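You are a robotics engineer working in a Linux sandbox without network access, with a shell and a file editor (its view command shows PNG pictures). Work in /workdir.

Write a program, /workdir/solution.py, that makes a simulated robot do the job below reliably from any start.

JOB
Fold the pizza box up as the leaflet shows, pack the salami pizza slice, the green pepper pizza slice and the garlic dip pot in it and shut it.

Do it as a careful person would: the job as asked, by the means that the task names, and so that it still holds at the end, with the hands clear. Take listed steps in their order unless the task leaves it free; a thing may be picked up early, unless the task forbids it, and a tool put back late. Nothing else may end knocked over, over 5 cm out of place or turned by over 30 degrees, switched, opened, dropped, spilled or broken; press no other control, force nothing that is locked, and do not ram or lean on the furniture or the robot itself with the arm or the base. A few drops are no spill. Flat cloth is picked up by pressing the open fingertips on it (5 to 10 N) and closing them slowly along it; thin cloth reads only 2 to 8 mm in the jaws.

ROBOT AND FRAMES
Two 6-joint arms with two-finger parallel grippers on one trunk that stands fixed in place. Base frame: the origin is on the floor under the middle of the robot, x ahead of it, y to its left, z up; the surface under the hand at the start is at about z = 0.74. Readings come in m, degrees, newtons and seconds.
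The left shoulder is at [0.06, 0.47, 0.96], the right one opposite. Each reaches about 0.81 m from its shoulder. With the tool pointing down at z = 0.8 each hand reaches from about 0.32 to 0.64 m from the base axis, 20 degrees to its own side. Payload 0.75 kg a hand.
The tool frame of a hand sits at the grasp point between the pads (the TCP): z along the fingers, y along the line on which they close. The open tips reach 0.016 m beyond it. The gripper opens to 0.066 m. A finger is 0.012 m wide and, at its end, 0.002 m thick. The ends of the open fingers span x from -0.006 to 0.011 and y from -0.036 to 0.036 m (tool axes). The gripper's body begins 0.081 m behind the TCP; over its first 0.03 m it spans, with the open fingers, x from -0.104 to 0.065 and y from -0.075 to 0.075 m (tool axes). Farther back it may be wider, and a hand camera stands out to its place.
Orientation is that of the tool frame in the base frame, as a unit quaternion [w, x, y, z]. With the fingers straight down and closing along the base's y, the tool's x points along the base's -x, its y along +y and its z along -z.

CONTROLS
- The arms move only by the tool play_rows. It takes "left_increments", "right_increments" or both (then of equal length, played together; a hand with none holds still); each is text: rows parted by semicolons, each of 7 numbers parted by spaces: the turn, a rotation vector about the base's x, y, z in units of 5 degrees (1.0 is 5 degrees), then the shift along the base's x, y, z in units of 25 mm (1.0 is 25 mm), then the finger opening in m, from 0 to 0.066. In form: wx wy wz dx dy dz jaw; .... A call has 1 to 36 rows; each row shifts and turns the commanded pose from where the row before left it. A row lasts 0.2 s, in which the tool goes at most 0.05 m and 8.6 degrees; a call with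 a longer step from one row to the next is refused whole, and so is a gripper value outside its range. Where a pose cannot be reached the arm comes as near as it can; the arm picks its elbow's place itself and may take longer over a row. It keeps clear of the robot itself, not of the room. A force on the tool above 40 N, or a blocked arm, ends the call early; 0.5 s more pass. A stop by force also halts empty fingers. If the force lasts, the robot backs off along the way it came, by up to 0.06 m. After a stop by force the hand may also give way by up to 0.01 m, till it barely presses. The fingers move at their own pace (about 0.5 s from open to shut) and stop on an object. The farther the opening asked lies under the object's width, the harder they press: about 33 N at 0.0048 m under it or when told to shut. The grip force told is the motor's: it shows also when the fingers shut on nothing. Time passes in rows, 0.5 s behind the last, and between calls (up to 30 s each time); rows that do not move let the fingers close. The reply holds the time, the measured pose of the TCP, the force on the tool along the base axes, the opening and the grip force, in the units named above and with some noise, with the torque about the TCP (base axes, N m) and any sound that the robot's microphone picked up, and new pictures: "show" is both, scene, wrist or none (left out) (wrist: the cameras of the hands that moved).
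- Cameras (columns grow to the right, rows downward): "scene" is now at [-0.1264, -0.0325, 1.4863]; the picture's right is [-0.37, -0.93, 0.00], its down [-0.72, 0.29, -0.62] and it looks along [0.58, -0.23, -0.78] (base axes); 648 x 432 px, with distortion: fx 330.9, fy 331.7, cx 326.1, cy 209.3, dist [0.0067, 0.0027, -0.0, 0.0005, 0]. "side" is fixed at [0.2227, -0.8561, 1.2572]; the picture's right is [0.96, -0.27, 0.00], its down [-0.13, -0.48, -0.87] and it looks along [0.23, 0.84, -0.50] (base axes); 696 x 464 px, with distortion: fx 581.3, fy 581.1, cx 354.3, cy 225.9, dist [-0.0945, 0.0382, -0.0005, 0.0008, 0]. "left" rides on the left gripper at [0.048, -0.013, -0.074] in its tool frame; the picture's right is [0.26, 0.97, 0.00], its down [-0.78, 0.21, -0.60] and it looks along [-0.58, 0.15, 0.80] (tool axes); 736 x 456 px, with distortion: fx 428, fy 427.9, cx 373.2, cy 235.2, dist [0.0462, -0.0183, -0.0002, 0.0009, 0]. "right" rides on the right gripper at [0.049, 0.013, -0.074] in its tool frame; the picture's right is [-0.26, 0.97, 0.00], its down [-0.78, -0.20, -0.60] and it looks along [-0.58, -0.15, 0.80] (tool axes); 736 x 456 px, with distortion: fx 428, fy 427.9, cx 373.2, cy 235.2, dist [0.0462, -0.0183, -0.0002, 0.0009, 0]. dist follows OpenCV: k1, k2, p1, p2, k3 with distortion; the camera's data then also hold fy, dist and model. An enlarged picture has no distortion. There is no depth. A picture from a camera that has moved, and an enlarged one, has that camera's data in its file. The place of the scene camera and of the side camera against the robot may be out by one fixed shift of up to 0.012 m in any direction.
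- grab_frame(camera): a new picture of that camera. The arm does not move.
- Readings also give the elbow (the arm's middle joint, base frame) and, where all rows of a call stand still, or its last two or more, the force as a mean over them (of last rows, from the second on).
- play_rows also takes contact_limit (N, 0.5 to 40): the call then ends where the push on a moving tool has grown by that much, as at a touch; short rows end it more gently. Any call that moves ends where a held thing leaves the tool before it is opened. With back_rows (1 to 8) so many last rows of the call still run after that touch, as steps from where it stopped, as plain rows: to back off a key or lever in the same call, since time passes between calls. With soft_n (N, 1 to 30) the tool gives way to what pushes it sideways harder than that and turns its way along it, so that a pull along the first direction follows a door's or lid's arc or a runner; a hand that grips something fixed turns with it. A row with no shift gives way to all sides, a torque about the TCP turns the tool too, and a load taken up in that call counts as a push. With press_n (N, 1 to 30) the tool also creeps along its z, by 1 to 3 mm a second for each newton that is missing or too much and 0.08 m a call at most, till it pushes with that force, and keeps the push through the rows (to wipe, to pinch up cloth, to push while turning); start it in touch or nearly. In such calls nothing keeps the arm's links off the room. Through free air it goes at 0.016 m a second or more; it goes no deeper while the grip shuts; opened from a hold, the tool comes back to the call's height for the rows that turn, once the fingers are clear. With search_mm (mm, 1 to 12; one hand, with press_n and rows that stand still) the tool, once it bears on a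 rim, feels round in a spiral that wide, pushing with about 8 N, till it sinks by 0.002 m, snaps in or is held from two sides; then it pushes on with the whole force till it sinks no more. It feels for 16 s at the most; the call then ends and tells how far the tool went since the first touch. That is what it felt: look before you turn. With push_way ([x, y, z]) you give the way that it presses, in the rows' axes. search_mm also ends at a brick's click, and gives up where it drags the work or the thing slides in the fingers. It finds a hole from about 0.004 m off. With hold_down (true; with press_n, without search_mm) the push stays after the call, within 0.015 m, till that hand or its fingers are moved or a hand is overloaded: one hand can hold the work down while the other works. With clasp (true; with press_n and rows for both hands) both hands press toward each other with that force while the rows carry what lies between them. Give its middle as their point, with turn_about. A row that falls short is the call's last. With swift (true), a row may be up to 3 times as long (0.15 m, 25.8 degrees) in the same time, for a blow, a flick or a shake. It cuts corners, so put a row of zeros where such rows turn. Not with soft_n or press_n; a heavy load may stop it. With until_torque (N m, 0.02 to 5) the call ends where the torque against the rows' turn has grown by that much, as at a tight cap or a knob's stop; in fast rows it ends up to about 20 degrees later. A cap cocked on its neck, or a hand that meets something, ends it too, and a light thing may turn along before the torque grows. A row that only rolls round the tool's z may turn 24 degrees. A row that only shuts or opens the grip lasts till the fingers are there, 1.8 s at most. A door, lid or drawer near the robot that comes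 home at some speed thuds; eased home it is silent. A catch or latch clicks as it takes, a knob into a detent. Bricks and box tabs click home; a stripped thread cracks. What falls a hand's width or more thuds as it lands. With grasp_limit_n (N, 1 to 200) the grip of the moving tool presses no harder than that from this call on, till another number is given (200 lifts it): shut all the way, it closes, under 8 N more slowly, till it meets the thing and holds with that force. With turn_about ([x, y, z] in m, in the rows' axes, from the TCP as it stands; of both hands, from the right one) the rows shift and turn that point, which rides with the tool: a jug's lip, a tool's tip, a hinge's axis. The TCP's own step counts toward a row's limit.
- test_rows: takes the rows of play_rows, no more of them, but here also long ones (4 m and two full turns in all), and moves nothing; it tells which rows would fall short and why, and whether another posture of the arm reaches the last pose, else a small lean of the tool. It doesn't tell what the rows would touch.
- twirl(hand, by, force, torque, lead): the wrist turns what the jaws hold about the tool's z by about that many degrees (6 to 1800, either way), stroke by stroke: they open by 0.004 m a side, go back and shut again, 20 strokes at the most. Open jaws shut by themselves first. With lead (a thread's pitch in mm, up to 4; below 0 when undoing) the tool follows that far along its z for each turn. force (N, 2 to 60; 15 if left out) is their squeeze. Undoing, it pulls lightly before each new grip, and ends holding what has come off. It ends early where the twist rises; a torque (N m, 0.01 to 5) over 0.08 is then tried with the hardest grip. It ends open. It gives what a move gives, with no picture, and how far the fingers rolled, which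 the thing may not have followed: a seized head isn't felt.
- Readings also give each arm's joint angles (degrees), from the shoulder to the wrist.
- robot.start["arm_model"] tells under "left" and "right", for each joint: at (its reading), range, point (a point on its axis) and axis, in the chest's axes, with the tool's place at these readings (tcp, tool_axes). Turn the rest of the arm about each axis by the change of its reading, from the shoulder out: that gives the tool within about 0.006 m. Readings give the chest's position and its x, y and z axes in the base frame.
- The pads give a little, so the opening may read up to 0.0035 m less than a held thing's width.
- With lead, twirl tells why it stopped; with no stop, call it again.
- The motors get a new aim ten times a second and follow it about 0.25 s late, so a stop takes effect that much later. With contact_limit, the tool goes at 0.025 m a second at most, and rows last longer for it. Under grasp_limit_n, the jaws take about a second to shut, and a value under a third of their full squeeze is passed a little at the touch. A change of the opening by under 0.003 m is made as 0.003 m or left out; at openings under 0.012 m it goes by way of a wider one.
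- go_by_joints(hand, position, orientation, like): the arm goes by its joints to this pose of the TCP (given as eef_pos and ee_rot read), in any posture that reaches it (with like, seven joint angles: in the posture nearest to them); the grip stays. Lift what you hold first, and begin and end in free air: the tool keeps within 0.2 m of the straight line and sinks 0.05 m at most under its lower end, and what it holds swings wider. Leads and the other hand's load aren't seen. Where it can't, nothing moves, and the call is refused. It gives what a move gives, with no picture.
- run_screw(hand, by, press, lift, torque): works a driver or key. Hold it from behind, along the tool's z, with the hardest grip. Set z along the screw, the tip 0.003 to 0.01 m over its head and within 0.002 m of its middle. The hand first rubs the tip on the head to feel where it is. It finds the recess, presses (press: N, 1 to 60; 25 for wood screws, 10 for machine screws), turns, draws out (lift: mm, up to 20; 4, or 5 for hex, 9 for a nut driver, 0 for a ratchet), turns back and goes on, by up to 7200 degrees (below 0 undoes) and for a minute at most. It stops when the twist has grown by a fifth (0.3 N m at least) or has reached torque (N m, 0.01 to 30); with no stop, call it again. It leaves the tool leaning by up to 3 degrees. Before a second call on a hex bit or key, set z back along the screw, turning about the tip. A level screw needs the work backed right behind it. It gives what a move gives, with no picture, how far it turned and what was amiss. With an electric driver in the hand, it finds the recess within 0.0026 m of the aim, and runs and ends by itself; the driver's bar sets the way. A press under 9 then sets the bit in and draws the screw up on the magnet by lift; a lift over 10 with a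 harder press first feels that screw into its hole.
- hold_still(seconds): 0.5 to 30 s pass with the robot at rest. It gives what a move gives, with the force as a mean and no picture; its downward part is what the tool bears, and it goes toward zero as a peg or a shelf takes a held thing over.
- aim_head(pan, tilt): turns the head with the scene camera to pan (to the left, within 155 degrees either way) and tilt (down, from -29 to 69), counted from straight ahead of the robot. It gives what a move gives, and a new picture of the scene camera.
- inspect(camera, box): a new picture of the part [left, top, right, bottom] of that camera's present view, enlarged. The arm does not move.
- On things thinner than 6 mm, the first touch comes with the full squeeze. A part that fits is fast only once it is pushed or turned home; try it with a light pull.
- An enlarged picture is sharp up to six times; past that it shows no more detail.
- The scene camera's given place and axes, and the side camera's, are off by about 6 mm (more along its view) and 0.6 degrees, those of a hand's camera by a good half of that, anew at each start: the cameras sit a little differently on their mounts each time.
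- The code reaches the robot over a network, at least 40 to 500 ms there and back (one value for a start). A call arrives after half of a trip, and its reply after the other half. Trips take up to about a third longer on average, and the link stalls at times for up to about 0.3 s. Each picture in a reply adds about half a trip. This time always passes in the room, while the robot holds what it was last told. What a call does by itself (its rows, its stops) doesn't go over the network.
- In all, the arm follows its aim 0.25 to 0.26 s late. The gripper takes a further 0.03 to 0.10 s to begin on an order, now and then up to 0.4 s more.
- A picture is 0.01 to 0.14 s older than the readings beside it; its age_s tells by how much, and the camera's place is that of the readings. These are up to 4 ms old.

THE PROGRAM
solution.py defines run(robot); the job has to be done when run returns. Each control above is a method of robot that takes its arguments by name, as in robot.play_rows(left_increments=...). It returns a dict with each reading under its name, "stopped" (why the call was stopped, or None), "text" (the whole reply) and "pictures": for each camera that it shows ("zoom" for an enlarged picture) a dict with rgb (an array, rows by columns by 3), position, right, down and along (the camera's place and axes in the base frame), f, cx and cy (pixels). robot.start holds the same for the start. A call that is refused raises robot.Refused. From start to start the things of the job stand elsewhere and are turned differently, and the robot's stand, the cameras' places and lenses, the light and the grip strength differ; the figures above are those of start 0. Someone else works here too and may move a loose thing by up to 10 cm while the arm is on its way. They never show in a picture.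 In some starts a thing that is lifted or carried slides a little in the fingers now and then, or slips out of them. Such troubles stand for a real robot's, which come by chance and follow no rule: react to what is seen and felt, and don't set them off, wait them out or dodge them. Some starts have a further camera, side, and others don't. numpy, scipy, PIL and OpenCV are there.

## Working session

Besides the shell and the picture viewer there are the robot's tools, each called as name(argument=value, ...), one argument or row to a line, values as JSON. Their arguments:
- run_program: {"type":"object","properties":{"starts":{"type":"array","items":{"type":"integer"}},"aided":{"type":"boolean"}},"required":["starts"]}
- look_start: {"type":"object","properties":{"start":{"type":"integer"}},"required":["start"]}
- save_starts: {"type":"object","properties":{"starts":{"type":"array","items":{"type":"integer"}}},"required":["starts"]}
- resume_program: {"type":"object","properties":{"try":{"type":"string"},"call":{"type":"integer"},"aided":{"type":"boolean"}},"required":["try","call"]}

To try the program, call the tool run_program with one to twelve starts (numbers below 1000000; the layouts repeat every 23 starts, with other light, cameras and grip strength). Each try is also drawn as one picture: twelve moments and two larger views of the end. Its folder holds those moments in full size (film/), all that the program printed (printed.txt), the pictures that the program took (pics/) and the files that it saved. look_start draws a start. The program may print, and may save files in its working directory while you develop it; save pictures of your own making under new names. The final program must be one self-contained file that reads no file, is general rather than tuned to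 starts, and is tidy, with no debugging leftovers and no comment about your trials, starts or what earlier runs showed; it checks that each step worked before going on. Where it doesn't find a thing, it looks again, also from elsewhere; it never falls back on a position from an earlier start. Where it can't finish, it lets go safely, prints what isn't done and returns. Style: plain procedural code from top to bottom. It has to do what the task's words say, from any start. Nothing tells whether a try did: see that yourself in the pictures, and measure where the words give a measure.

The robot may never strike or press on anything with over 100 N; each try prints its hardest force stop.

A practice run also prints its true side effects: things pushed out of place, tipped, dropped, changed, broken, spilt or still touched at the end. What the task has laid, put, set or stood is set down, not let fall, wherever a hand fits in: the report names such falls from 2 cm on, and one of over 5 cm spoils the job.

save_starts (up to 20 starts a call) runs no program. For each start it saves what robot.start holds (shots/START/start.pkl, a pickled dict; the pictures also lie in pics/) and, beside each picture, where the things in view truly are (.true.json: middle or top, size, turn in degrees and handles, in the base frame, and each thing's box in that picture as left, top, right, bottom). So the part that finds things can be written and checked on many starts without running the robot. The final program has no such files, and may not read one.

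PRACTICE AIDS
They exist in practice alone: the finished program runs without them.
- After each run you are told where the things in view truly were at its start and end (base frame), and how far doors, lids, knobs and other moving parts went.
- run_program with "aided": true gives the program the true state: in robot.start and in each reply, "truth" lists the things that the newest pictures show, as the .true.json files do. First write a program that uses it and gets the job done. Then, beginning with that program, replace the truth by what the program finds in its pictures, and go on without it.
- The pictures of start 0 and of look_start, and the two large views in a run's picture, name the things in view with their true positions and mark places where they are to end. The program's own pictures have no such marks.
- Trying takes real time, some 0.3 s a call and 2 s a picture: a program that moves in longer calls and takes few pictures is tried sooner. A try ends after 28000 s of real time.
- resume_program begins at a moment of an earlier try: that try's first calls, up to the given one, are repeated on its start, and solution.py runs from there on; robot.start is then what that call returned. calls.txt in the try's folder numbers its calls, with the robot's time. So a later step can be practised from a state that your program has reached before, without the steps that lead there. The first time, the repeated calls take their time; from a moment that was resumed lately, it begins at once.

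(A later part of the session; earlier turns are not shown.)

```bash
cd /workdir; ls; ls dev; wc -l dev/*.py; cat dev/core.py
```

```text
dev
geo.py
last.sh
lg.sh
m.png
mont.py
pics
runs
shots
solution.py
start0
summ.py
tc.py
tr.py
aid.py
arm15.py
build.py
c1.py
cal1.py
cal2.py
cal3.py
core.py
dry.py
e1.py
e2.py
e3.py
e4.py
e5.py
e6.py
e7.py
eyes.py
grid.py
hooks.py
job.py
k1.py
k2.py
kin0.py
lagfit.py
lib0.py
lib1.py
lib2.py
main.py
off.py
p2.py
plan.py
stiff.py
stiff2.py
stiff3.py
t1.py
t2.py
t3.py
t4.py
t5.py
t6.py
tips.py
top.py
tx.py
views.py
vis0.py
x1.py
    15 dev/aid.py
     2 dev/arm15.py
     8 dev/build.py
    52 dev/c1.py
    28 dev/cal1.py
    10 dev/cal2.py
    45 dev/cal3.py
   326 dev/core.py
    67 dev/dry.py
    19 dev/e1.py
    18 dev/e2.py
    25 dev/e3.py
    27 dev/e4.py
    30 dev/e5.py
    12 dev/e6.py
    34 dev/e7.py
   223 dev/eyes.py
    14 dev/grid.py
    71 dev/hooks.py
   621 dev/job.py
    14 dev/k1.py
    20 dev/k2.py
    24 dev/kin0.py
    21 dev/lagfit.py
    61 dev/lib0.py
   119 dev/lib1.py
   131 dev/lib2.py
     5 dev/main.py
    28 dev/off.py
     7 dev/p2.py
    43 dev/plan.py
     7 dev/stiff.py
    15 dev/stiff2.py
    23 dev/stiff3.py
    63 dev/t1.py
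   121 dev/t2.py
   191 dev/t3.py
   219 dev/t4.py
   302 dev/t5.py
   309 dev/t6.py
    12 dev/tips.py
    12 dev/top.py
   190 dev/tx.py
    73 dev/views.py
    43 dev/vis0.py
    19 dev/x1.py
  3719 total
import re

import cv2
import numpy as np
from scipy.ndimage import map_coordinates
from scipy.optimize import least_squares
from scipy.spatial.transform import Rotation

# Lengths are in mm, angles in degrees, forces in N. Places are given in the
# table frame: the base frame, raised to the table's top.
TABLE = 740.0
HANDS = ("left", "right")
X, Y, Z = np.eye(3)
WORLD = np.eye(4)

JOINTS = [0, 1, 3, 4, 5, 6]
STIFFNESS = np.array([80, 250, 225, 38, 110, 20]) * 1000.0
FRICTION_LAG = np.array([0.18, 0.68, 0.45, 0.08, 0.1, 0.27])
OPEN = 66.0

S = {}      # what is known of the room
ARM = {}    # what is known of each arm


class Trouble(Exception):
    pass


# ---------------------------------------------------------------- geometry

def turn(axis, angle=1.0):
    return cv2.Rodrigues(np.radians(np.array(axis, float) * angle))[0]


def turn_of(R):
    return np.degrees(Rotation.from_matrix(R).as_rotvec())


def unit(v):
    return np.array(v, float) / np.linalg.norm(v)


def sin(a):
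    return np.sin(np.radians(a))


def cos(a):
    return np.cos(np.radians(a))


def frame(origin, R=np.eye(3)):
    T = np.eye(4)
    T[:3, :3], T[:3, 3] = R, origin
    return T


def apply(T, points):
    return np.array(points, float) @ T[:3, :3].T + T[:3, 3]


def unapply(T, points):
    return (np.array(points, float) - T[:3, 3]) @ T[:3, :3]


def tool(along, closing):
    z = unit(along)
    y = unit(closing - z * np.dot(closing, z))
    return np.array([np.cross(y, z), y, z]).T


# -------------------------------------------------------------------- arms

def kinematics(hand, q):
    """Place, axes and Jacobian (per radian) of the TCP at six joint angles."""
    model = ARM[hand]["model"]
    R, t, points, axes = np.eye(3), S["chest"], [], []
    for angle, j in zip(q, JOINTS):
        axis, point = unit(model["axis"][j]), np.array(model["point"][j]) * 1000
        points.append(R @ point + t)
        axes.append(R @ axis)
        Q = turn(axis, angle - model["at"][j])
        R, t = R @ Q, t + R @ (point - Q @ point)
    p = R @ model["tcp"] * 1000 + t
    jacobian = np.vstack([np.cross(axes, p - np.array(points)).T, np.transpose(axes)])
    return p, R @ np.transpose(model["tool_axes"]), jacobian


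def solve_joints(hand, p, R, q):
    weight = np.array([0.001] * 3 + [1] * 3)
    q = np.array(q, float)
    for _ in range(40):
        p1, R1, jacobian = kinematics(hand, q)
        miss = np.r_[p - p1, np.radians(turn_of(R @ R1.T))] * weight
        if np.abs(miss).max() < 5e-5:
            break
        J = jacobian * weight[:, None]
        step = np.degrees(np.linalg.solve(J.T @ J + 1e-4 * np.eye(6), J.T @ miss))
        q += step * min(1, 20 / np.abs(step).max())
        q[2] = max(q[2], 2)
    return q


def read_pose(hand):
    w, *v = S["reply"][hand + "_ee_rot"]
    p = np.array(S["reply"][hand + "_eef_pos"]) * 1000 - Z * TABLE
    return p, Rotation.from_quat([*v, w]).as_matrix()


def read_joints(hand):
    q = np.array(S["reply"][hand + "_joint angles"])[JOINTS]
    return solve_joints(hand, *read_pose(hand), q)


def pose(hand):
    return kinematics(hand, read_joints(hand) + ARM[hand]["offset"])[:2]


def gap(hand):
    return S["reply"][hand + "_finger_gap"] * 1000


def where(hand, tip, T=WORLD):
    p, R = pose(hand)
    return unapply(T, p + R @ tip)


def fingertip(side, jaw=OPEN):
    return np.array([1, side * jaw / 2, 16.0])


MID_TIP = fingertip(0)


def way(T, point, R, jaw, tip=MID_TIP, force=(0, 0, 0)):
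    """A waypoint: the tool's point `tip` is at `point` of frame T and pushes with `force`."""
    Q = T[:3, :3]
    return dict(point=apply(T, point), R=Q @ R, jaw=jaw, tip=np.array(tip, float),
                force=Q @ np.array(force, float))


def tcp_of(w):
    return w["point"] - w["R"] @ w["tip"]


def take_stock(hand, keep_sent=False):
    """Makes the pose that the hand has reached its aim."""
    arm = ARM[hand]
    if not keep_sent:
        arm["sent"] = read_pose(hand)
    arm["q"] = read_joints(hand) + arm["offset"]
    arm["bias"] = np.zeros(6)
    arm["aim"] = way(WORLD, *pose(hand), arm["aim"]["jaw"], np.zeros(3))


def between(a, b, share):
    mix = {k: a[k] + (b[k] - a[k]) * share for k in ("point", "jaw", "tip", "force")}
    return dict(mix, R=turn(turn_of(b["R"] @ a["R"].T), share) @ a["R"])


def row_for(hand, w):
    """The row that brings the hand to w, allowing for the joints' friction, sag and give."""
    arm = ARM[hand]
    q = solve_joints(hand, tcp_of(w), w["R"], arm["q"])
    arm["drift"] = np.clip(arm["drift"] + (q - arm["q"]) / 0.1, -1, 1)
    arm["q"], arm["aim"] = q, w
    _, R, jacobian = kinematics(hand, q)
    sag = np.array([0, -0.55, -0.95, jacobian[3:, 3] @ np.cross(R[:, 2], Z), 0, 0])
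    load = jacobian.T @ np.r_[w["force"], np.cross(R @ w["tip"], w["force"])]
    q = q - arm["offset"] + arm["bias"] + FRICTION_LAG * arm["drift"] + sag + np.degrees(load / STIFFNESS)
    p, R, _ = kinematics(hand, q)
    p0, R0 = arm["sent"]
    spin, shift = turn_of(R @ R0.T), p - p0
    spin *= 8.5 / max(8.5, np.linalg.norm(spin))
    shift *= 49 / max(49, np.linalg.norm(shift))
    arm["sent"] = (p0 + shift, turn(spin) @ R0)
    return " ".join("%.4f" % v for v in [*spin / 5, *shift / 25, np.clip(w["jaw"], 0, OPEN) / 1000])


def control(name, **arguments):
    reply = getattr(S["robot"], name)(**arguments)
    if "left_eef_pos" in reply:
        S["reply"] = reply
    return reply


def move(ways, step=30, rest=1, **options):
    """Takes one hand or both through their waypoints, leg by leg together. False if it was stopped."""
    paths = {hand: [ARM[hand]["aim"]] for hand in ways}
    for leg in range(max(map(len, ways.values()))):
        ends, count = {}, 1
        for hand in ways:
            a, b = paths[hand][-1], ways[hand][min(leg, len(ways[hand]) - 1)]
            a = dict(a, point=tcp_of(a) + a["R"] @ b["tip"], tip=b["tip"]) \
                if np.linalg.norm(a["tip"] - b["tip"]) > abs(a["jaw"] - b["jaw"]) / 2 + 0.1 else a
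            ends[hand] = a, b
            count = max(count, np.linalg.norm(b["point"] - a["point"]) / step,
                        np.linalg.norm(turn_of(b["R"] @ a["R"].T)) / min(7, step),
                        np.linalg.norm(b["force"] - a["force"]) / 4)
        count = int(np.ceil(count))
        for hand in ways:
            paths[hand] += [between(*ends[hand], (k + 1) / count) for k in range(count)]
    paths = {hand: path[1:] + path[-1:] * rest for hand, path in paths.items()}
    while any(paths.values()):
        rows = {hand + "_increments": ";".join(row_for(hand, w) for w in path[:36]) for hand, path in paths.items()}
        stopped = control("play_rows", **rows, **options)["stopped"]
        done = 36
        if stopped and ("left the tool" not in stopped or S.get("carrying")):
            for hand in paths:
                take_stock(hand)
            return False
        if stopped:
            # Card has only slid between the jaws: go on from that row.
            done = int(re.search(r"row (\d+)", stopped).group(1))
            for hand, path in paths.items():
                ARM[hand].update(sent=read_pose(hand), q=read_joints(hand) + ARM[hand]["offset"])
                path.insert(done, path[done - 1])
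        paths = {hand: path[done:] for hand, path in paths.items()}
    return True


def go(hand, *ways, **options):
    return move({hand: list(ways)}, **options)


def swing(hand, w):
    """Waypoints to w through free air, by the joints, so that the wrist stays within its range."""
    start = ARM[hand]["q"]
    end = solve_joints(hand, tcp_of(w), w["R"], [45, 20, 90, 0, 60, 0])
    end[5] = (end[5] + 180) % 360 - 180
    count = int(np.abs(end - start).max() / 20) + 1
    low = min(tcp_of(w)[2], tcp_of(ARM[hand]["aim"])[2])
    ways = []
    for k in range(1, count):
        p, R, _ = kinematics(hand, start + (end - start) * k / count)
        ways.append(way(WORLD, [p[0], p[1], max(p[2], low)], R, w["jaw"], np.zeros(3)))
    return ways + [w]


def travel(hand, w, *then, **options):
    return go(hand, *swing(hand, w), *then, **options)


def miss(hand):
    aim = ARM[hand]["aim"]
    return aim["point"] - where(hand, aim["tip"])


def settle(*hands, within=1.2):
    """Removes what is left of the error in free air."""
    for _ in range(3):
        hands = [hand for hand in hands if np.linalg.norm(miss(hand)) > within]
        if not hands:
            return
        for hand in hands:
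            arm = ARM[hand]
            q = read_joints(hand) + arm["offset"]
            arm["bias"] = 0.7 * arm["bias"] + np.clip(arm["q"] - q, -2, 2) * 0.7
            arm["q"] = q
        move({hand: [ARM[hand]["aim"]] for hand in hands}, rest=2)


def wake(robot):
    S.update(robot=robot, reply=robot.start, head=WORLD, colours={}, folds=dict.fromkeys(PANELS, 0))
    S["chest"] = np.array(robot.start["chest position"]) * 1000 - Z * TABLE
    for hand, side in zip(HANDS, (1, -1)):
        ARM[hand] = dict(model=robot.start["arm_model"][hand], side=side, offset=np.zeros(6),
                         drift=np.zeros(6), aim=dict(jaw=OPEN))
        ARM[hand]["mount"] = np.linalg.inv(frame(*read_pose(hand))) @ told_place(robot.start["pictures"][hand])
        ARM[hand]["mount error"] = np.zeros(6)
        take_stock(hand)
        ARM[hand]["sent"] = (read_pose(hand)[0] + [2.5, -1.5 * side, 7.5], tool(-Z, Y))


# --------------------------------------------------------------- the blank
# The box's frame has its origin on the table under the middle of the floor;
# x points to the far side wall, y to the front wall. A panel is given by its
# parent, a point on its crease, the way it reaches from there and its outline.

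CARD = 3.0


def mirrored(outline):
    return [(-x, y) for x, y in outline[::-1]]


def whole(half):
    return half + mirrored(half)


PANELS = {
    "floor": (None, (0, 0), 0, whole([(91.5, -96.6), (91.5, 96.6)])),
    "front wall": ("floor", (0, 96.6), 90, whole([(92.5, 96.6), (92.5, 145.5)])),
    "wall top": ("front wall", (0, 145.5), 90, whole([(89, 145.5), (89, 152.2)])),
    "inner wall": ("wall top", (0, 152.2), 90, whole([(88.7, 152.2), (86, 200.2), (68, 200.2), (66, 203.1),
                                                      (34, 203.1), (32, 200.2)])),
    "back wall": ("floor", (0, -96.6), -90, whole([(91.3, -145.6), (91.3, -96.6)])),
    "lid": ("back wall", (0, -145.6), -90, whole([(87, -328.8), (87, -145.6)])),
    "flap": ("lid", (0, -328.8), -90, whole([(70.5, -368.3), (81.5, -328.8)])),
}
for name, parent, (x, y), heading, outline in [
        ("side", "floor", (91.5, 0), 0, [(91.5, -93.6), (140.6, -93.6), (140.6, 93.6), (91.5, 93.6)]),
        ("front ear", "%s side", (117, 93.2), 90, [(95, 93.6), (138.8, 93.6), (138.8, 133), (128.5, 153.5), (95, 153.5)]),
        ("back ear", "%s side", (117, -93.2), -90, [(94.5, -149.3), (128.5, -149.3), (138.5, -130), (138.5, -93.6), (94.5, -93.6)]),
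        ("wing", "lid", (87, -251), 0, [(87, -321), (128, -305.5), (128, -197), (118.5, -176), (109, -163), (101, -156.5),
                                        (95, -153.5), (87, -152)])]:
    PANELS["far " + name] = (parent.replace("%s", "far"), (x, y), heading, outline)
    PANELS["near " + name] = (parent.replace("%s", "near"), (-x, y), 180 - heading, mirrored(outline))


def crease_on_blank(name):
    _, point, heading, _ = PANELS[name]
    return frame([*point, CARD / 2], turn(Z, heading))


def panel_frame(name, box, folds):
    """Takes points of the flat blank to where they are with the box and its folds as given."""
    if name == "floor":
        return box
    C = crease_on_blank(name)
    return panel_frame(PANELS[name][0], box, folds) @ C @ frame([0, 0, 0], turn(Y, -folds[name])) @ np.linalg.inv(C)


def crease(name):
    """A crease's frame: y along it, x the way its panel reaches when open, z the way it folds."""
    return panel_frame(PANELS[name][0], S["box"], S["folds"]) @ crease_on_blank(name)
```

```bash
cd /workdir; cat dev/job.py
```

```text
# ------------------------------------------------------------ common moves

def other(hand):
    return HANDS[hand == "left"]


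def shifted(w, by, **changes):
    return dict(w, point=w["point"] + by, **changes)


def radial(a):
    return X * cos(a) + Z * sin(a)


def outward(hand, point):
    """The level way from a shoulder to a point."""
    return unit((point - S["chest"] - np.array(ARM[hand]["model"]["point"][1]) * 1000) * [1, 1, 0])


def slanted(hand, lean, flip=1):
    """Tool axes in the box's frame: leaning away from the hand's own side, closing along x."""
    side = ARM[hand]["side"]
    return tool(-Z * cos(lean) - side * Y * sin(lean), flip * side * X)


def risen(hand, height=110):
    w = ARM[hand]["aim"]
    return shifted(w, Z * max(0, height - w["point"][2]), force=np.zeros(3))


def park(*hands):
    move({hand: [risen(hand)] for hand in hands}, rest=0)
    places = {hand: np.array([300, 430 * ARM[hand]["side"], 190.0]) for hand in hands}
    move({hand: swing(hand, way(WORLD, p, tool(-Z, np.cross(Z, outward(hand, p))), OPEN))
          for hand, p in places.items()})


def let_go(*hands):
    aims = {hand: dict(ARM[hand]["aim"], force=np.zeros(3)) for hand in hands}
    move({hand: [w, shifted(w, 12 * Z)] for hand, w in aims.items()}, step=6, rest=0)
    park(*hands)


def nudge(hand, by):
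    arm = ARM[hand]
    arm["bias"] = arm["bias"] + solve_joints(hand, tcp_of(arm["aim"]) + by, arm["aim"]["R"], arm["q"]) - arm["q"]


def on_card(hand, spot, height, force=(0, 0, 0), box=None):
    """The fingertips over a spot (x, y, lean, opening) of the box."""
    x, y, lean, jaw = spot
    return way(S["box"] if box is None else box, [x, y, height], slanted(hand, lean), jaw, (6, 0, 16), force)


def hold(hand, spot, press):
    """Pins the card to the table with the fingertips."""
    travel(hand, on_card(hand, spot, 110), on_card(hand, spot, 12))
    settle(hand, within=3)
    go(hand, on_card(hand, spot, CARD), on_card(hand, spot, CARD, -press * Z), step=4)
    ARM[hand]["pin"] = ARM[hand]["aim"]
    look()


def work(hand, ways, **options):
    """Moves a hand while the other one, which pins the card, meets most of its level push."""
    pin = ARM[other(hand)]["pin"]
    holding = [dict(pin, force=pin["force"] - 0.8 * w["force"] * [1, 1, 0]) for w in ways]
    return move({hand: ways, other(hand): holding}, **options)


def apart(a, b):
    """How far the two ends of the box differ between two places."""
    ends = [[0, 150, 0], [0, -300, 0]]
    return np.linalg.norm(apply(a, ends) - apply(b, ends), axis=1).max()


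# ------------------------------------------------------------- calibration

# What a hand camera looks at (y on the blank), from how far, and the tool's lean, cant and roll.
VIEWS = {
    "left": [(130, 320, 45, 30, -150), (130, 200, -15, 30, 90), (60, 240, 15, 15, 90), (-40, 240, 0, -30, 0),
             (60, 280, 15, 0, 0), (130, 240, -15, 30, 0), (60, 240, 15, 0, -90), (130, 280, 45, -30, -180)],
    "right": [(-100, 320, 30, 15, 90), (-180, 240, 15, 0, 90), (-100, 280, 0, -30, 30), (-260, 280, -15, 30, 30),
              (-180, 280, 15, 0, 0), (-100, 320, 45, -30, -90), (-260, 320, 45, -30, -180), (-100, 240, 30, 15, -120)]}


def view_from(hand, y, distance, lean, cant, roll):
    side, mount = ARM[hand]["side"], ARM[hand]["mount"]
    target = apply(S["box"], [0, y, 0])
    out = outward(hand, target)
    R = turn(out, cant * side) @ tool(out * sin(lean) - Z * cos(lean), np.cross(Z, out)) @ turn(Z, roll * side)
    p = target - R @ apply(mount, distance * Z)
    travel(hand, way(WORLD, [p[0], p[1], max(p[2], 100)], R, OPEN, np.zeros(3)), rest=3)
    return photo(hand)


def calibrate():
    """Uses the flat blank as a target to learn where the hands and the cameras truly are."""
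    park(*HANDS)
    control("aim_head", pan=5, tilt=55)
    for _ in range(3):
        S["overview"] = photo("scene")
        pictures = [find_blank()]
        for hand in HANDS:
            views = [view_from(hand, *view) for view in VIEWS[hand]]
            park(hand)
            learn_colours(views)
            pictures += map(survey, views)
        fit_robot(pictures)
        for hand in HANDS:
            take_stock(hand, keep_sent=True)
        pictures.append(survey(close_up(all_corners(), 40)))
        shares = [agreement(picture) for picture in pictures]
        note('cal',xyt(S['box']),ARM['left']['offset'],ARM['right']['offset'],np.round(shares,2)*100)
        if min(shares[0], shares[-1], np.median(shares[1:9]), np.median(shares[9:])) > 0.7:
            return
    raise Trouble("the flat blank was not found")


# ---------------------------------------------------------- moving the box

def slide_blank(x, y):
    """Slides the flat blank square to the robot under the fingertips of both hands."""
    goal = frame([x, y, 0])
    spots, leans = {"left": (0, 30), "right": (35, -237)}, {"left": 25, "right": 8}

    def at(hand, box, height, force=(0, 0, 0)):
        return way(WORLD, apply(box, [*spots[hand], height]), slanted(hand, leans[hand]), 0, (6, 0, 16), force)

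    for _ in range(4):
        start = S["box"]
        if apart(start, goal) < 9:
            return
        move({hand: swing(hand, at(hand, start, 110)) for hand in HANDS}, rest=0)
        move({hand: [at(hand, start, 12)] for hand in HANDS})
        settle(*HANDS, within=3)
        look()
        if apart(start, S["box"]) < 10:
            move({hand: [at(hand, start, CARD), at(hand, start, CARD, -9 * Z)] for hand in HANDS}, step=5)
            ways, swivel = {}, turn_of(start[:3, :3])
            stops = [frame(start[:3, 3] + (goal - start)[:3, 3] * k, turn(swivel, 1 - k)) for k in np.linspace(0, 1, 5)]
            for hand in HANDS:
                drag = 3 * unit(at(hand, goal, 0)["point"] - at(hand, start, 0)["point"])
                ways[hand] = [at(hand, box, CARD, drag - 9 * Z) for box in stops] + [at(hand, goal, CARD, -9 * Z)]
            move(ways, step=6, rest=2)
            for hand in HANDS:
                ARM[hand]["aim"] = shifted(ARM[hand]["aim"], -miss(hand) * [1, 1, 0])
            S["box"] = goal
        let_go(*HANDS)
        look()
    if apart(S["box"], goal) > 20:
        raise Trouble("the blank could not be slid into place")


def carry_box(x, y, heading):
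    """Pulls the box over the table by its far side wall."""
    goal = frame([x, y, 0], turn(Z, heading))

    def at(box, height, jaw):
        return way(box, [91.5, 40, height], slanted("left", 15), jaw)

    for _ in range(3):
        if apart(S["box"], goal) < 9:
            return
        travel("left", at(S["box"], 110, 36))
        look()
        go("left", at(S["box"], 110, 36), at(S["box"], 30, 36))
        settle("left", within=2)
        go("left", at(S["box"], 30, 0), rest=4, grasp_limit_n=10)
        st('grip','left')
        if gap("left") > 0.8:
            go("left", at(goal, 30, 0), step=6)
            settle("left", within=1.5)
            st('there','left',goal)
            S["box"] = goal
        go("left", at(S["box"], 30, 30), rest=2, grasp_limit_n=200)
        park("left")
        look()
    if apart(S["box"], goal) > 20:
        raise Trouble("the box could not be moved into place")


# ----------------------------------------------------------------- folding

def crease_at(name, x, y):
    """A crease's frame, moved along the crease to lie abreast of a place on the box."""
    C = crease(name)
    return C @ frame([0, unapply(C, apply(S["box"], [x, y, 0]))[1], 0])


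def scoop(lean, cant, side):
    """Tool axes in a crease's frame: the jaws close across the crease."""
    up = X * sin(lean) + Z * cos(lean)
    return tool(-up * cos(cant) - Y * sin(cant), side * (X * cos(lean) - Z * sin(lean)))


def springs_back_to(top):
    return 0.665 * (top - 15) - 4


def follow(hand, at, C, angles, stretches, inward=0, again=0, step=6):
    """Carries a panel round its crease; what the hand falls behind is made up in the next stretch."""
    for arc in np.array_split(angles, min(stretches, len(angles))) + [angles[-1:]] * again:
        work(hand, [at(a) for a in arc], step=step)
        st('arc %d'%arc[-1],hand,C,[D['tag']])
        out = C[:3, :3] @ unit(where(hand, ARM[hand]["aim"]["tip"], C) * [1, 0, 1])
        ahead = np.cross(out, C[:3, 1])
        lag = np.clip(miss(hand) @ ahead, -10, 10)
        if again and arc[-1] == angles[-1] and abs(lag) < 1.5:
            break
        nudge(hand, 0.7 * lag * ahead + inward * np.clip(miss(hand) @ out, -8, 8) * out)


def fold_up(name, hand, length, place, need, top, flip=-1):
    """Wedges a fingertip under a panel's edge and carries the panel round to `top`; that takes `need` N."""
    D['tag']=name
    C = crease_at(name, *place)
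    sense = np.sign((S["box"][:3, 1] * ARM[hand]["side"] + S["box"][:3, 0]) @ C[:3, 1])
    side, push = flip * sense, max(7, 1.7 * need)

    def at(point, force, lean=16, cant=25, toe=4, jaw=OPEN):
        R = turn(Z, toe * sense) @ scoop(lean, cant * sense, side)
        return way(C, point, R, jaw, fingertip(side, jaw) + 6 * sense * side * X, force)

    def beside(out, height, force):
        return at([length + out, 0, height], force, 6, -3, -8)

    def under(a, off=0, load=1):
        depth = np.interp(a, [30, 72], [5, length * 0.25])
        point = radial(a) * length - radial(max(a, 72)) * depth - radial(a + 90) * (CARD / 2 + off)
        ears = np.interp(a, [132, 142], [0, 10]) if "side" in name else 0
        inward = np.interp(a, [15, 30, 45, 90], [push, need, 0.55 * need, 0.15 * need])
        force = (need * min(1, a / 15) + ears) * radial(a + 90) - inward * radial(a)
        lean = np.interp(a, [90, 150], [16, 34 if name == "flap" else 16])
        return at(point, force * load, lean, jaw=np.interp(a, [30, 70], [OPEN, 30]))

    now = S["folds"][name]
    if now < 15:
        travel(hand, beside(7, 110, 0 * Z), beside(7, 9, 0 * Z))
        settle(hand)
        go(hand, beside(7, -1, -5 * Z), step=4)
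        work(hand, [beside(1.7, -1, -(push + 2) * X - 5 * Z)], step=2)
        st('edge',hand,C,[name])
        work(hand, [at([length + 1.5, 0, -1.5], -(push + 1) * X - 4 * Z, 6, 25, -8),
                    at([length - 2, 0, -1.5], -(push + 2) * X - 3 * Z)], step=2.5)
        st('toe',hand,C,[name])
        follow(hand, under, C, np.arange(8, 45, 2.0), 5)
        now = 45
    elif now < 60:
        start = shifted(under(now, 4, 0), C[:3, 0] * 16)
        travel(hand, shifted(start, 90 * Z), start)
        settle(hand, within=2)
        go(hand, under(now, 4, 0), step=5)
    else:
        travel(hand, shifted(under(now, 12, 0), 90 * Z), under(now, 12, 0))
        settle(hand, within=2)
    follow(hand, under, C, np.arange(min(top, 132), now, -3.0)[::-1], 4, 0.4, step=8)
    if top > 132:
        follow(hand, under, C, np.arange(top, 132, -2.0)[::-1], 3, 0.4, again=3, step=8)
    ARM[hand]["bias"] *= 0
    rest = springs_back_to(top) - 6
    work(hand, [under(a, min(5, (top - a) / 8), 0) for a in np.linspace(top - 5, rest, 10)], step=10)
    st('back',hand,C,[name])
    away = radial(min(85, rest)) * (0.25 * length + 5) + 4 * X
    go(hand, shifted(ARM[hand]["aim"], C[:3, :3] @ away), step=10, rest=0)
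    go(hand, risen(hand))
    S["folds"][name] = springs_back_to(top)


def finger_shape(side, jaw):
    return np.array([[1 + x * (6 + d / 3), side * (jaw / 2 + y), 16 - d]
                     for d in range(0, 50, 2) for x in (-1, 1) for y in (0.035 * d, 2 + 0.4 * d)])


def push_ear(name, hand, top, tilt=0):
    """Sweeps an ear of a standing wall inward with the side of a finger."""
    D['tag']=name
    C = crease(name)
    up, to_crease = np.sign(C[2, 1]) * Y, C[:3, :3].T @ S["box"][:3, :3]
    side = -np.sign((to_crease @ slanted(hand, 30, -1))[2, 1])

    def at(a, height=0, off=0, force=0):
        R = to_crease @ slanted(hand, 30 + tilt * np.interp(a, [-30, 60], [1, 0]), -1)
        jaw, normal = np.interp(a, [-20, 30], [OPEN, 40]), radial(a + 90)
        shape = (finger_shape(side, jaw) - fingertip(side, jaw)) @ R.T
        bulge = (shape[shape @ up < 38] @ normal).max()
        point = radial(a) * 42 - normal * (bulge + CARD / 2 + off) + up * (height - 16)
        return way(C, point, R, jaw, fingertip(side, jaw), force * normal)

    now = S["folds"][name]
    travel(hand, at(now, 100, 12), at(now, 0, 12))
    settle(hand, within=3)
    for arc in np.array_split(np.linspace(now, top, 28), 4):
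        go(hand, *[at(a, force=2.5) for a in arc], step=8, rest=3 if arc[-1] == top else 1)
        st('push %d'%arc[-1],hand,C,[name,PANELS[name][0]])
    go(hand, *[at(a, off=3) for a in np.linspace(top - 15, 75, 6)], at(75, 100, 5), step=12)
    S["folds"][name] = 85


def press_side(name):
    """Brings a side wall back upright; folding its ears has pulled it outward."""
    D['tag']='press '+name
    C = crease_at(name, 0, 50)
    R = C[:3, :3].T @ S["box"][:3, :3] @ slanted("left", 30, -1)

    def at(a, up=0, force=0):
        point = radial(a) * 32 - radial(a + 90) * CARD / 2 + up * Z
        return way(C, point, R, 50, fingertip(np.sign(R[0, 1]), 50), force * radial(a + 90))

    travel("left", at(55, 70), at(55))
    settle("left", within=2)
    go("left", at(80, 0, 1), at(96, 0, 4), step=4, rest=5)
    go("left", at(60), at(60, 70), step=10)
    st('out','left',C,[name])


def roll_inner_wall():
    """Rolls the inner wall over the ears with the left hand and squeezes it against the front wall."""
    D['tag']='roll'
    hand, C = "left", crease("front wall")

    def pusher(wall, top, inner, force=0 * Z, off=0):
        fold, way_on = top + inner, wall + top + inner
        off += CARD / 2 + np.interp(fold, [120, 150], [2, 0])
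        point = 48.9 * radial(wall) + 6.7 * radial(wall + top) - off * radial(way_on + 90) \
            + np.interp(fold, [110, 150], [35, 42]) * radial(way_on)
        return way(C, point, scoop(np.interp(fold, [80, 150], [40, 0]), 0, 1), 56, fingertip(-1, 56), force)

    def clamp(x, jaw, force, height=3):
        return way(C, [x, 0, height], scoop(0, 0, 1), jaw, MID_TIP, force)

    def pad(height, force, jaw=24):
        return way(C, [face, 0, height], scoop(0, 0, 1), jaw, fingertip(-1, jaw), force)

    go(hand, shifted(pusher(49, 1, 1, off=25), 45 * Z), pusher(49, 1, 1, off=25), pusher(49, 1, 1, off=6))
    settle(hand, within=2)
    st('under',hand,C,FPS)
    # The three folds and the push along x and z, stage by stage.
    stages = np.array([[49, 1, 1, 0, 0], [90, 7, 6, -4, 0], [90, 30, 13, -5, -4], [90, 60, 13, -2, -7],
                       [90, 92, 16, 2, -8], [90, 95, 55, 6, -5]])
    for stretch in np.array_split(np.linspace(0, 5, 26), 5):
        keys = [[np.interp(u, range(6), column) for column in stages.T] for u in stretch]
        work(hand, [pusher(*key[:3], key[3] * X + key[4] * Z) for key in keys], step=5)
        st('roll %.1f'%stretch[-1],hand,C,FPS)
        nudge(hand, 0.4 * np.clip(miss(hand), -4, 4))
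    work(hand, [clamp(-11, 42, 6 * X - 3 * Z, 2)], step=3, rest=2)
    st('low',hand,C,FPS)
    ARM[hand]["bias"] *= 0
    work(hand, [clamp(-11, 24, 8 * X), clamp(-8, 0, 10 * X + 5 * Z)], rest=5)
    st('clamp',hand,C,FPS)
    for pull in (10, 14, 18):
        if gap(hand) > 11:
            work(hand, [clamp(3.5 - gap(hand) / 2, 0, pull * X + 8 * Z)], rest=6)
            st('out %d'%pull,hand,C,FPS)
    face = where(hand, fingertip(-1, gap(hand)), C)[0]
    ARM[hand]["aim"] = pad(3, 10 * X + 5 * Z, gap(hand))
    work(hand, [pad(3, 12 * X), pad(16, 12 * X + 8 * Z)], step=3)
    for height in (12, 8, 3):
        work(hand, [pad(height, 10 * X - 9 * Z)], step=1, rest=3)
    st('drag',hand,C,FPS)
    work(hand, [pad(3, 5 * X - 4 * Z)], rest=10)
    work(hand, [pad(3, 0 * X), shifted(pad(5, 0 * X), -6 * C[:3, 0])], step=2, rest=3)
    st('free',hand,C,FPS)
    go(hand, risen(hand))
    S["folds"].update({"front wall": 90, "wall top": 90, "inner wall": 90})


def press_ridge():
    """Presses on top of the rolled wall, which sends its tabs into their slots."""
    def at(height, force=0):
        return way(S["box"], [0, 90.5, height], slanted("left", 0), OPEN, MID_TIP, -force * Z)

    travel("left", at(110), at(60))
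    settle("left")
    for force in (5, 22):
        go("left", at(53, force), step=3, rest=5)
        st('ridge %d'%force,'left',None,FPS)
    go("left", at(53), at(80), step=8)


def fold_panel(name, hand, spot, enough, tops, *how, **options):
    """Folds a panel, farther each time, till it stays at `enough` degrees."""
    for top in tops:
        if S["folds"][name] >= enough:
            return
        hold(other(hand), spot, 22)
        fold_up(name, hand, *how, top, **options)
        if "side" in name:
            S["folds"].update({ear: -40 for ear in PANELS if PANELS[ear][0] == name})
        park(hand)
        let_go(other(hand))
        look()
    if S["folds"][name] < enough - 8:
        raise Trouble("the %s does not stay folded" % name)


def fold_ear(name, hand, spot, tilt=0):
    for top in (160, 165, 170):
        hold(other(hand), spot, 15)
        push_ear(name, hand, top, tilt)
        park(hand)
        let_go(other(hand))
        look()
        if S["folds"][name] > 72:
            return
    raise Trouble("the %s does not stay folded" % name)


FLOOR_SPOT = (0, -35, 40, 0)
LID_SPOT = (0, -206, 39, 0)


def fold_sides():
    slide_blank(410, 122)
    fold_panel("near side", "right", (15, -2, 30, OPEN), 80, (159, 160, 162), 49.1, (0, -68), 7, flip=1)
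    fold_panel("far side", "left", (0, -25, 35, OPEN), 80, (159, 160, 162), 49.1, (0, 42), 7)


def fold_ears():
    fold_ear("near back ear", "right", (0, 25, 30, OPEN))
    carry_box(388, 115, -6)
    fold_ear("far back ear", "right", (0, 25, 30, OPEN), tilt=5)
    fold_ear("far front ear", "left", FLOOR_SPOT)
    fold_ear("near front ear", "left", FLOOR_SPOT)


def fold_front():
    hold("right", FLOOR_SPOT, 22)
    press_side("near side")
    press_side("far side")
    fold_up("front wall", "left", 103.6, (0, 0), 3.5, 88)
    roll_inner_wall()
    let_go("right")
    look()
    press_ridge()
    park("left")
    look()
    if S["folds"]["wall top"] < 80:
        raise Trouble("the inner wall has not locked")


def fold_wings():
    carry_box(400, 146, -2)
    fold_panel("far wing", "right", LID_SPOT, 88, (166, 170, 172), 41, (0, -285), 8)
    carry_box(388, 158, 11)
    fold_panel("near wing", "right", LID_SPOT, 88, (166, 170, 172), 41, (0, -285), 8)


def fold_flap():
    fold_panel("flap", "right", LID_SPOT, 72, (142, 149, 156), 39.5, (0, 0), 8)


# -------------------------------------------------------------------- food

# Where each thing goes in the box: x, y and the way a slice points.
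PLACES = {"salami pizza slice": (42, -23, 76), "green pepper pizza slice": (-42, -23, 104), "garlic dip pot": (0, 42, 90)}


def pack(name):
    D['tag']=name
    hand, pot = "right", "pot" in name
    x, y, heading = PLACES[name]
    goal = S["box"] @ frame([x, y, CARD], turn(Z, heading))
    lean = 33 if pot else 22

    def at(T, up, jaw):
        return way(T, [0, 0, (20 if pot else 11) + up], tool(X * sin(lean) - Z * cos(lean), Y), jaw, [1, 0, 0 if pot else 10])

    T = find_food(name)
    travel(hand, at(T, 90, OPEN), rest=3)
    T = find_food(name,hand)
    go(hand, at(T, 32, OPEN), rest=3)
    T = find_food(name,hand)
    go(hand, at(T, 32, OPEN))
    settle(hand, within=1.5)
    go(hand, at(T, 0, OPEN), step=8)
    settle(hand, within=1.5)
    go(hand, at(T, 0, 0), rest=7, grasp_limit_n=5 if pot else 4)
    rep('grip',name,T)
    width, S["carrying"] = gap(hand), True
    go(hand, at(T, 15, 0), step=5)
    go(hand, at(T, 70, 0), at(goal, 76, 0), at(goal, 14, 0), step=20)
    settle(hand, within=1.5)
    rep('over',name,goal)
    S["carrying"] = False
    go(hand, at(goal, -1, 0), step=4, rest=2)
    go(hand, at(goal, -1, min(OPEN, width + 12)), rest=3)
    go(hand, at(goal, 25, min(OPEN, width + 12)), step=8, rest=0)
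    go(hand, risen(hand), grasp_limit_n=200)
    rep('off',name,goal)
    park(hand)
    look()


def pack_food():
    carry_box(352, 102, -6)
    for name in PLACES:
        pack(name)


# ----------------------------------------------------------------- the lid

def on_lid(back, lid, r, force=(0, 0, 0)):
    """The shut right fingers on the lid's outer face, r from its crease."""
    tilt = back + lid
    off = np.interp(tilt, [140, 180], [0, 4])
    point = apply(panel_frame("lid", WORLD, {"back wall": back, "lid": lid}), [20, -145.6 - r, -off])
    return way(S["box"], point, slanted("right", np.interp(tilt, [60, 150], [55, 35])), 0, MID_TIP, force)


def lid_at(tilt):
    back = min(90, tilt - min(11, tilt / 8))
    push = np.interp(tilt, [20, 80, 145, 160], [1, 2.5, 2.5, 3]) * (Y * sin(tilt) + Z * cos(tilt))
    return on_lid(back, tilt - back, np.interp(tilt, [50, 80, 100, 125], [165, 100, 90, 85]), push)


def raise_lid():
    """The left hand holds the far wall. The right one lifts the lid by a wing, then pushes it up from behind."""
    D['tag']='lid'
    B = S["box"]

    def rim(height, jaw, force=0):
        return way(B, [91.5, 40, height], slanted("left", 42, -1), jaw, MID_TIP, -force * Z)

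    def pinch(tilt, jaw, force=0, up=0):
        folds = dict(S["folds"], **{"back wall": 0.62 * tilt, "lid": 0.38 * tilt})
        point = apply(panel_frame("far wing", WORLD, folds), [111, -265, CARD / 2]) + up * Z
        R = turn(Y, 90 - S["folds"]["far wing"]) @ slanted("right", 15 - 0.45 * tilt)
        return way(B, point, R, jaw, MID_TIP, force * (Y * sin(tilt) + Z * cos(tilt)))

    travel("left", rim(120, 26), rim(38, 26))
    settle("left", within=2)
    go("left", rim(38, 0), rest=4)
    go("left", rim(38, 0, 6))
    st('rim','left',B,LPS)
    travel("right", pinch(0, 30, up=80), pinch(0, 30))
    settle("right", within=2)
    go("right", pinch(0, 0), rest=4, grasp_limit_n=8)
    st('pinch','right',B,LPS)
    go("right", *[pinch(tilt, 0, 2) for tilt in np.arange(2, 63, 3.0)], step=12)
    st('raised','right',B,LPS)
    go("right", *[pinch(tilt, 0) for tilt in np.arange(59, 22, -4.0)], rest=2)
    go("right", pinch(23, 26), rest=2, grasp_limit_n=200)
    go("right", pinch(23, 26, up=70), shifted(pinch(23, 0, up=70), -130 * B[:3, 1]), rest=0)
    travel("right", on_lid(30, 0, 250), on_lid(7.5, 0, 225), step=20)
    S["folds"].update({"back wall": 9, "lid": 6})
    look()
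    go("right", on_lid(7.5, 0, 165), step=10)
    st('under','right',B,LPS)
    for arc in np.array_split(np.arange(15, 131, 3.0), 3):
        go("right", *map(lid_at, arc), step=12)
        st('lid %d'%arc[-1],'right',B,LPS)
    S["folds"].update({"back wall": 90, "lid": 40})
    go("left", rim(38, 22), rest=3)
    go("left", shifted(rim(66, 22), 30 * B[:3, 1]), shifted(rim(70, 22), 90 * B[:3, 1]), step=10)


def tuck_flap():
    """The right hand lowers the lid; the left one bends the flap in behind the inner wall."""
    D['tag']='tuck'
    ajar = 75.5

    def guard(y, z, force=0):
        return way(S["box"], [0, y, z], slanted("left", 32, -1), 0, (7, 0, 16), -force * Y)

    def on_flap(fold):
        return apply(panel_frame("flap", WORLD, {"back wall": 90, "lid": ajar, "flap": fold}), [0, -360, 0])[1:]

    def both(lefts, lid, down):
        ways = [on_lid(90, lid, 85, -0.75 * w["force"] @ S["box"][:3, :3] - down * Z) for w in lefts]
        move({"left": lefts, "right": ways}, step=2.5, rest=2)
        st('tuck','left',None,LPS)
        st('    ','right')

    go("left", guard(150, 85))
    look()
    go("right", *map(lid_at, np.arange(132, 146, 2.0)), *map(lid_at, np.arange(146, 161, 1.0)), step=8)
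    go("right", on_lid(90, ajar, 85, -4 * Z), step=2, rest=3)
    S["folds"]["lid"] = ajar
    st('ajar','right',None,LPS)
    look()
    now = min(S["folds"]["flap"], 90)
    y, z = on_flap(now)
    go("left", guard(y + 25, z + 4), guard(y + 6, z + 2), step=8)
    settle("left")
    both([guard(*on_flap(fold), np.interp(fold - now, [0, 15], [1, 7])) for fold in np.linspace(now, 115, 8)], ajar, 6)
    peek()
    both([guard(77, 61, 7)], ajar + 5, 12)
    both([guard(82, 59, 6)], ajar + 7, 16)
    peek()
    both([guard(88, 60, 2), guard(108, 66)], ajar + 9, 12)
    for force in (12, 16):
        go("right", on_lid(90, 90, 85, -force * Z), step=2, rest=3)
        st('home %d'%force,'right',None,LPS)
    S["folds"].update({"lid": 90, "flap": 88})
    look()


def press_lid():
    def at(height, force=0):
        return way(S["box"], [0, 70, height], slanted("left", 42, -1), 0, MID_TIP, -force * Z)

    go("left", at(75), at(53), at(53, 15), step=4, rest=3)
    st('press','left',None,LPS)
    let_go("right")
    go("left", at(53), at(62), step=1.5)
    let_go("left")
    look()
    control("hold_still", seconds=20)
    look()


def shut_lid():
    raise_lid()
    tuck_flap()
    press_lid()


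STEPS = [calibrate, fold_sides, fold_ears, fold_front, fold_wings, fold_flap, pack_food, shut_lid]
```

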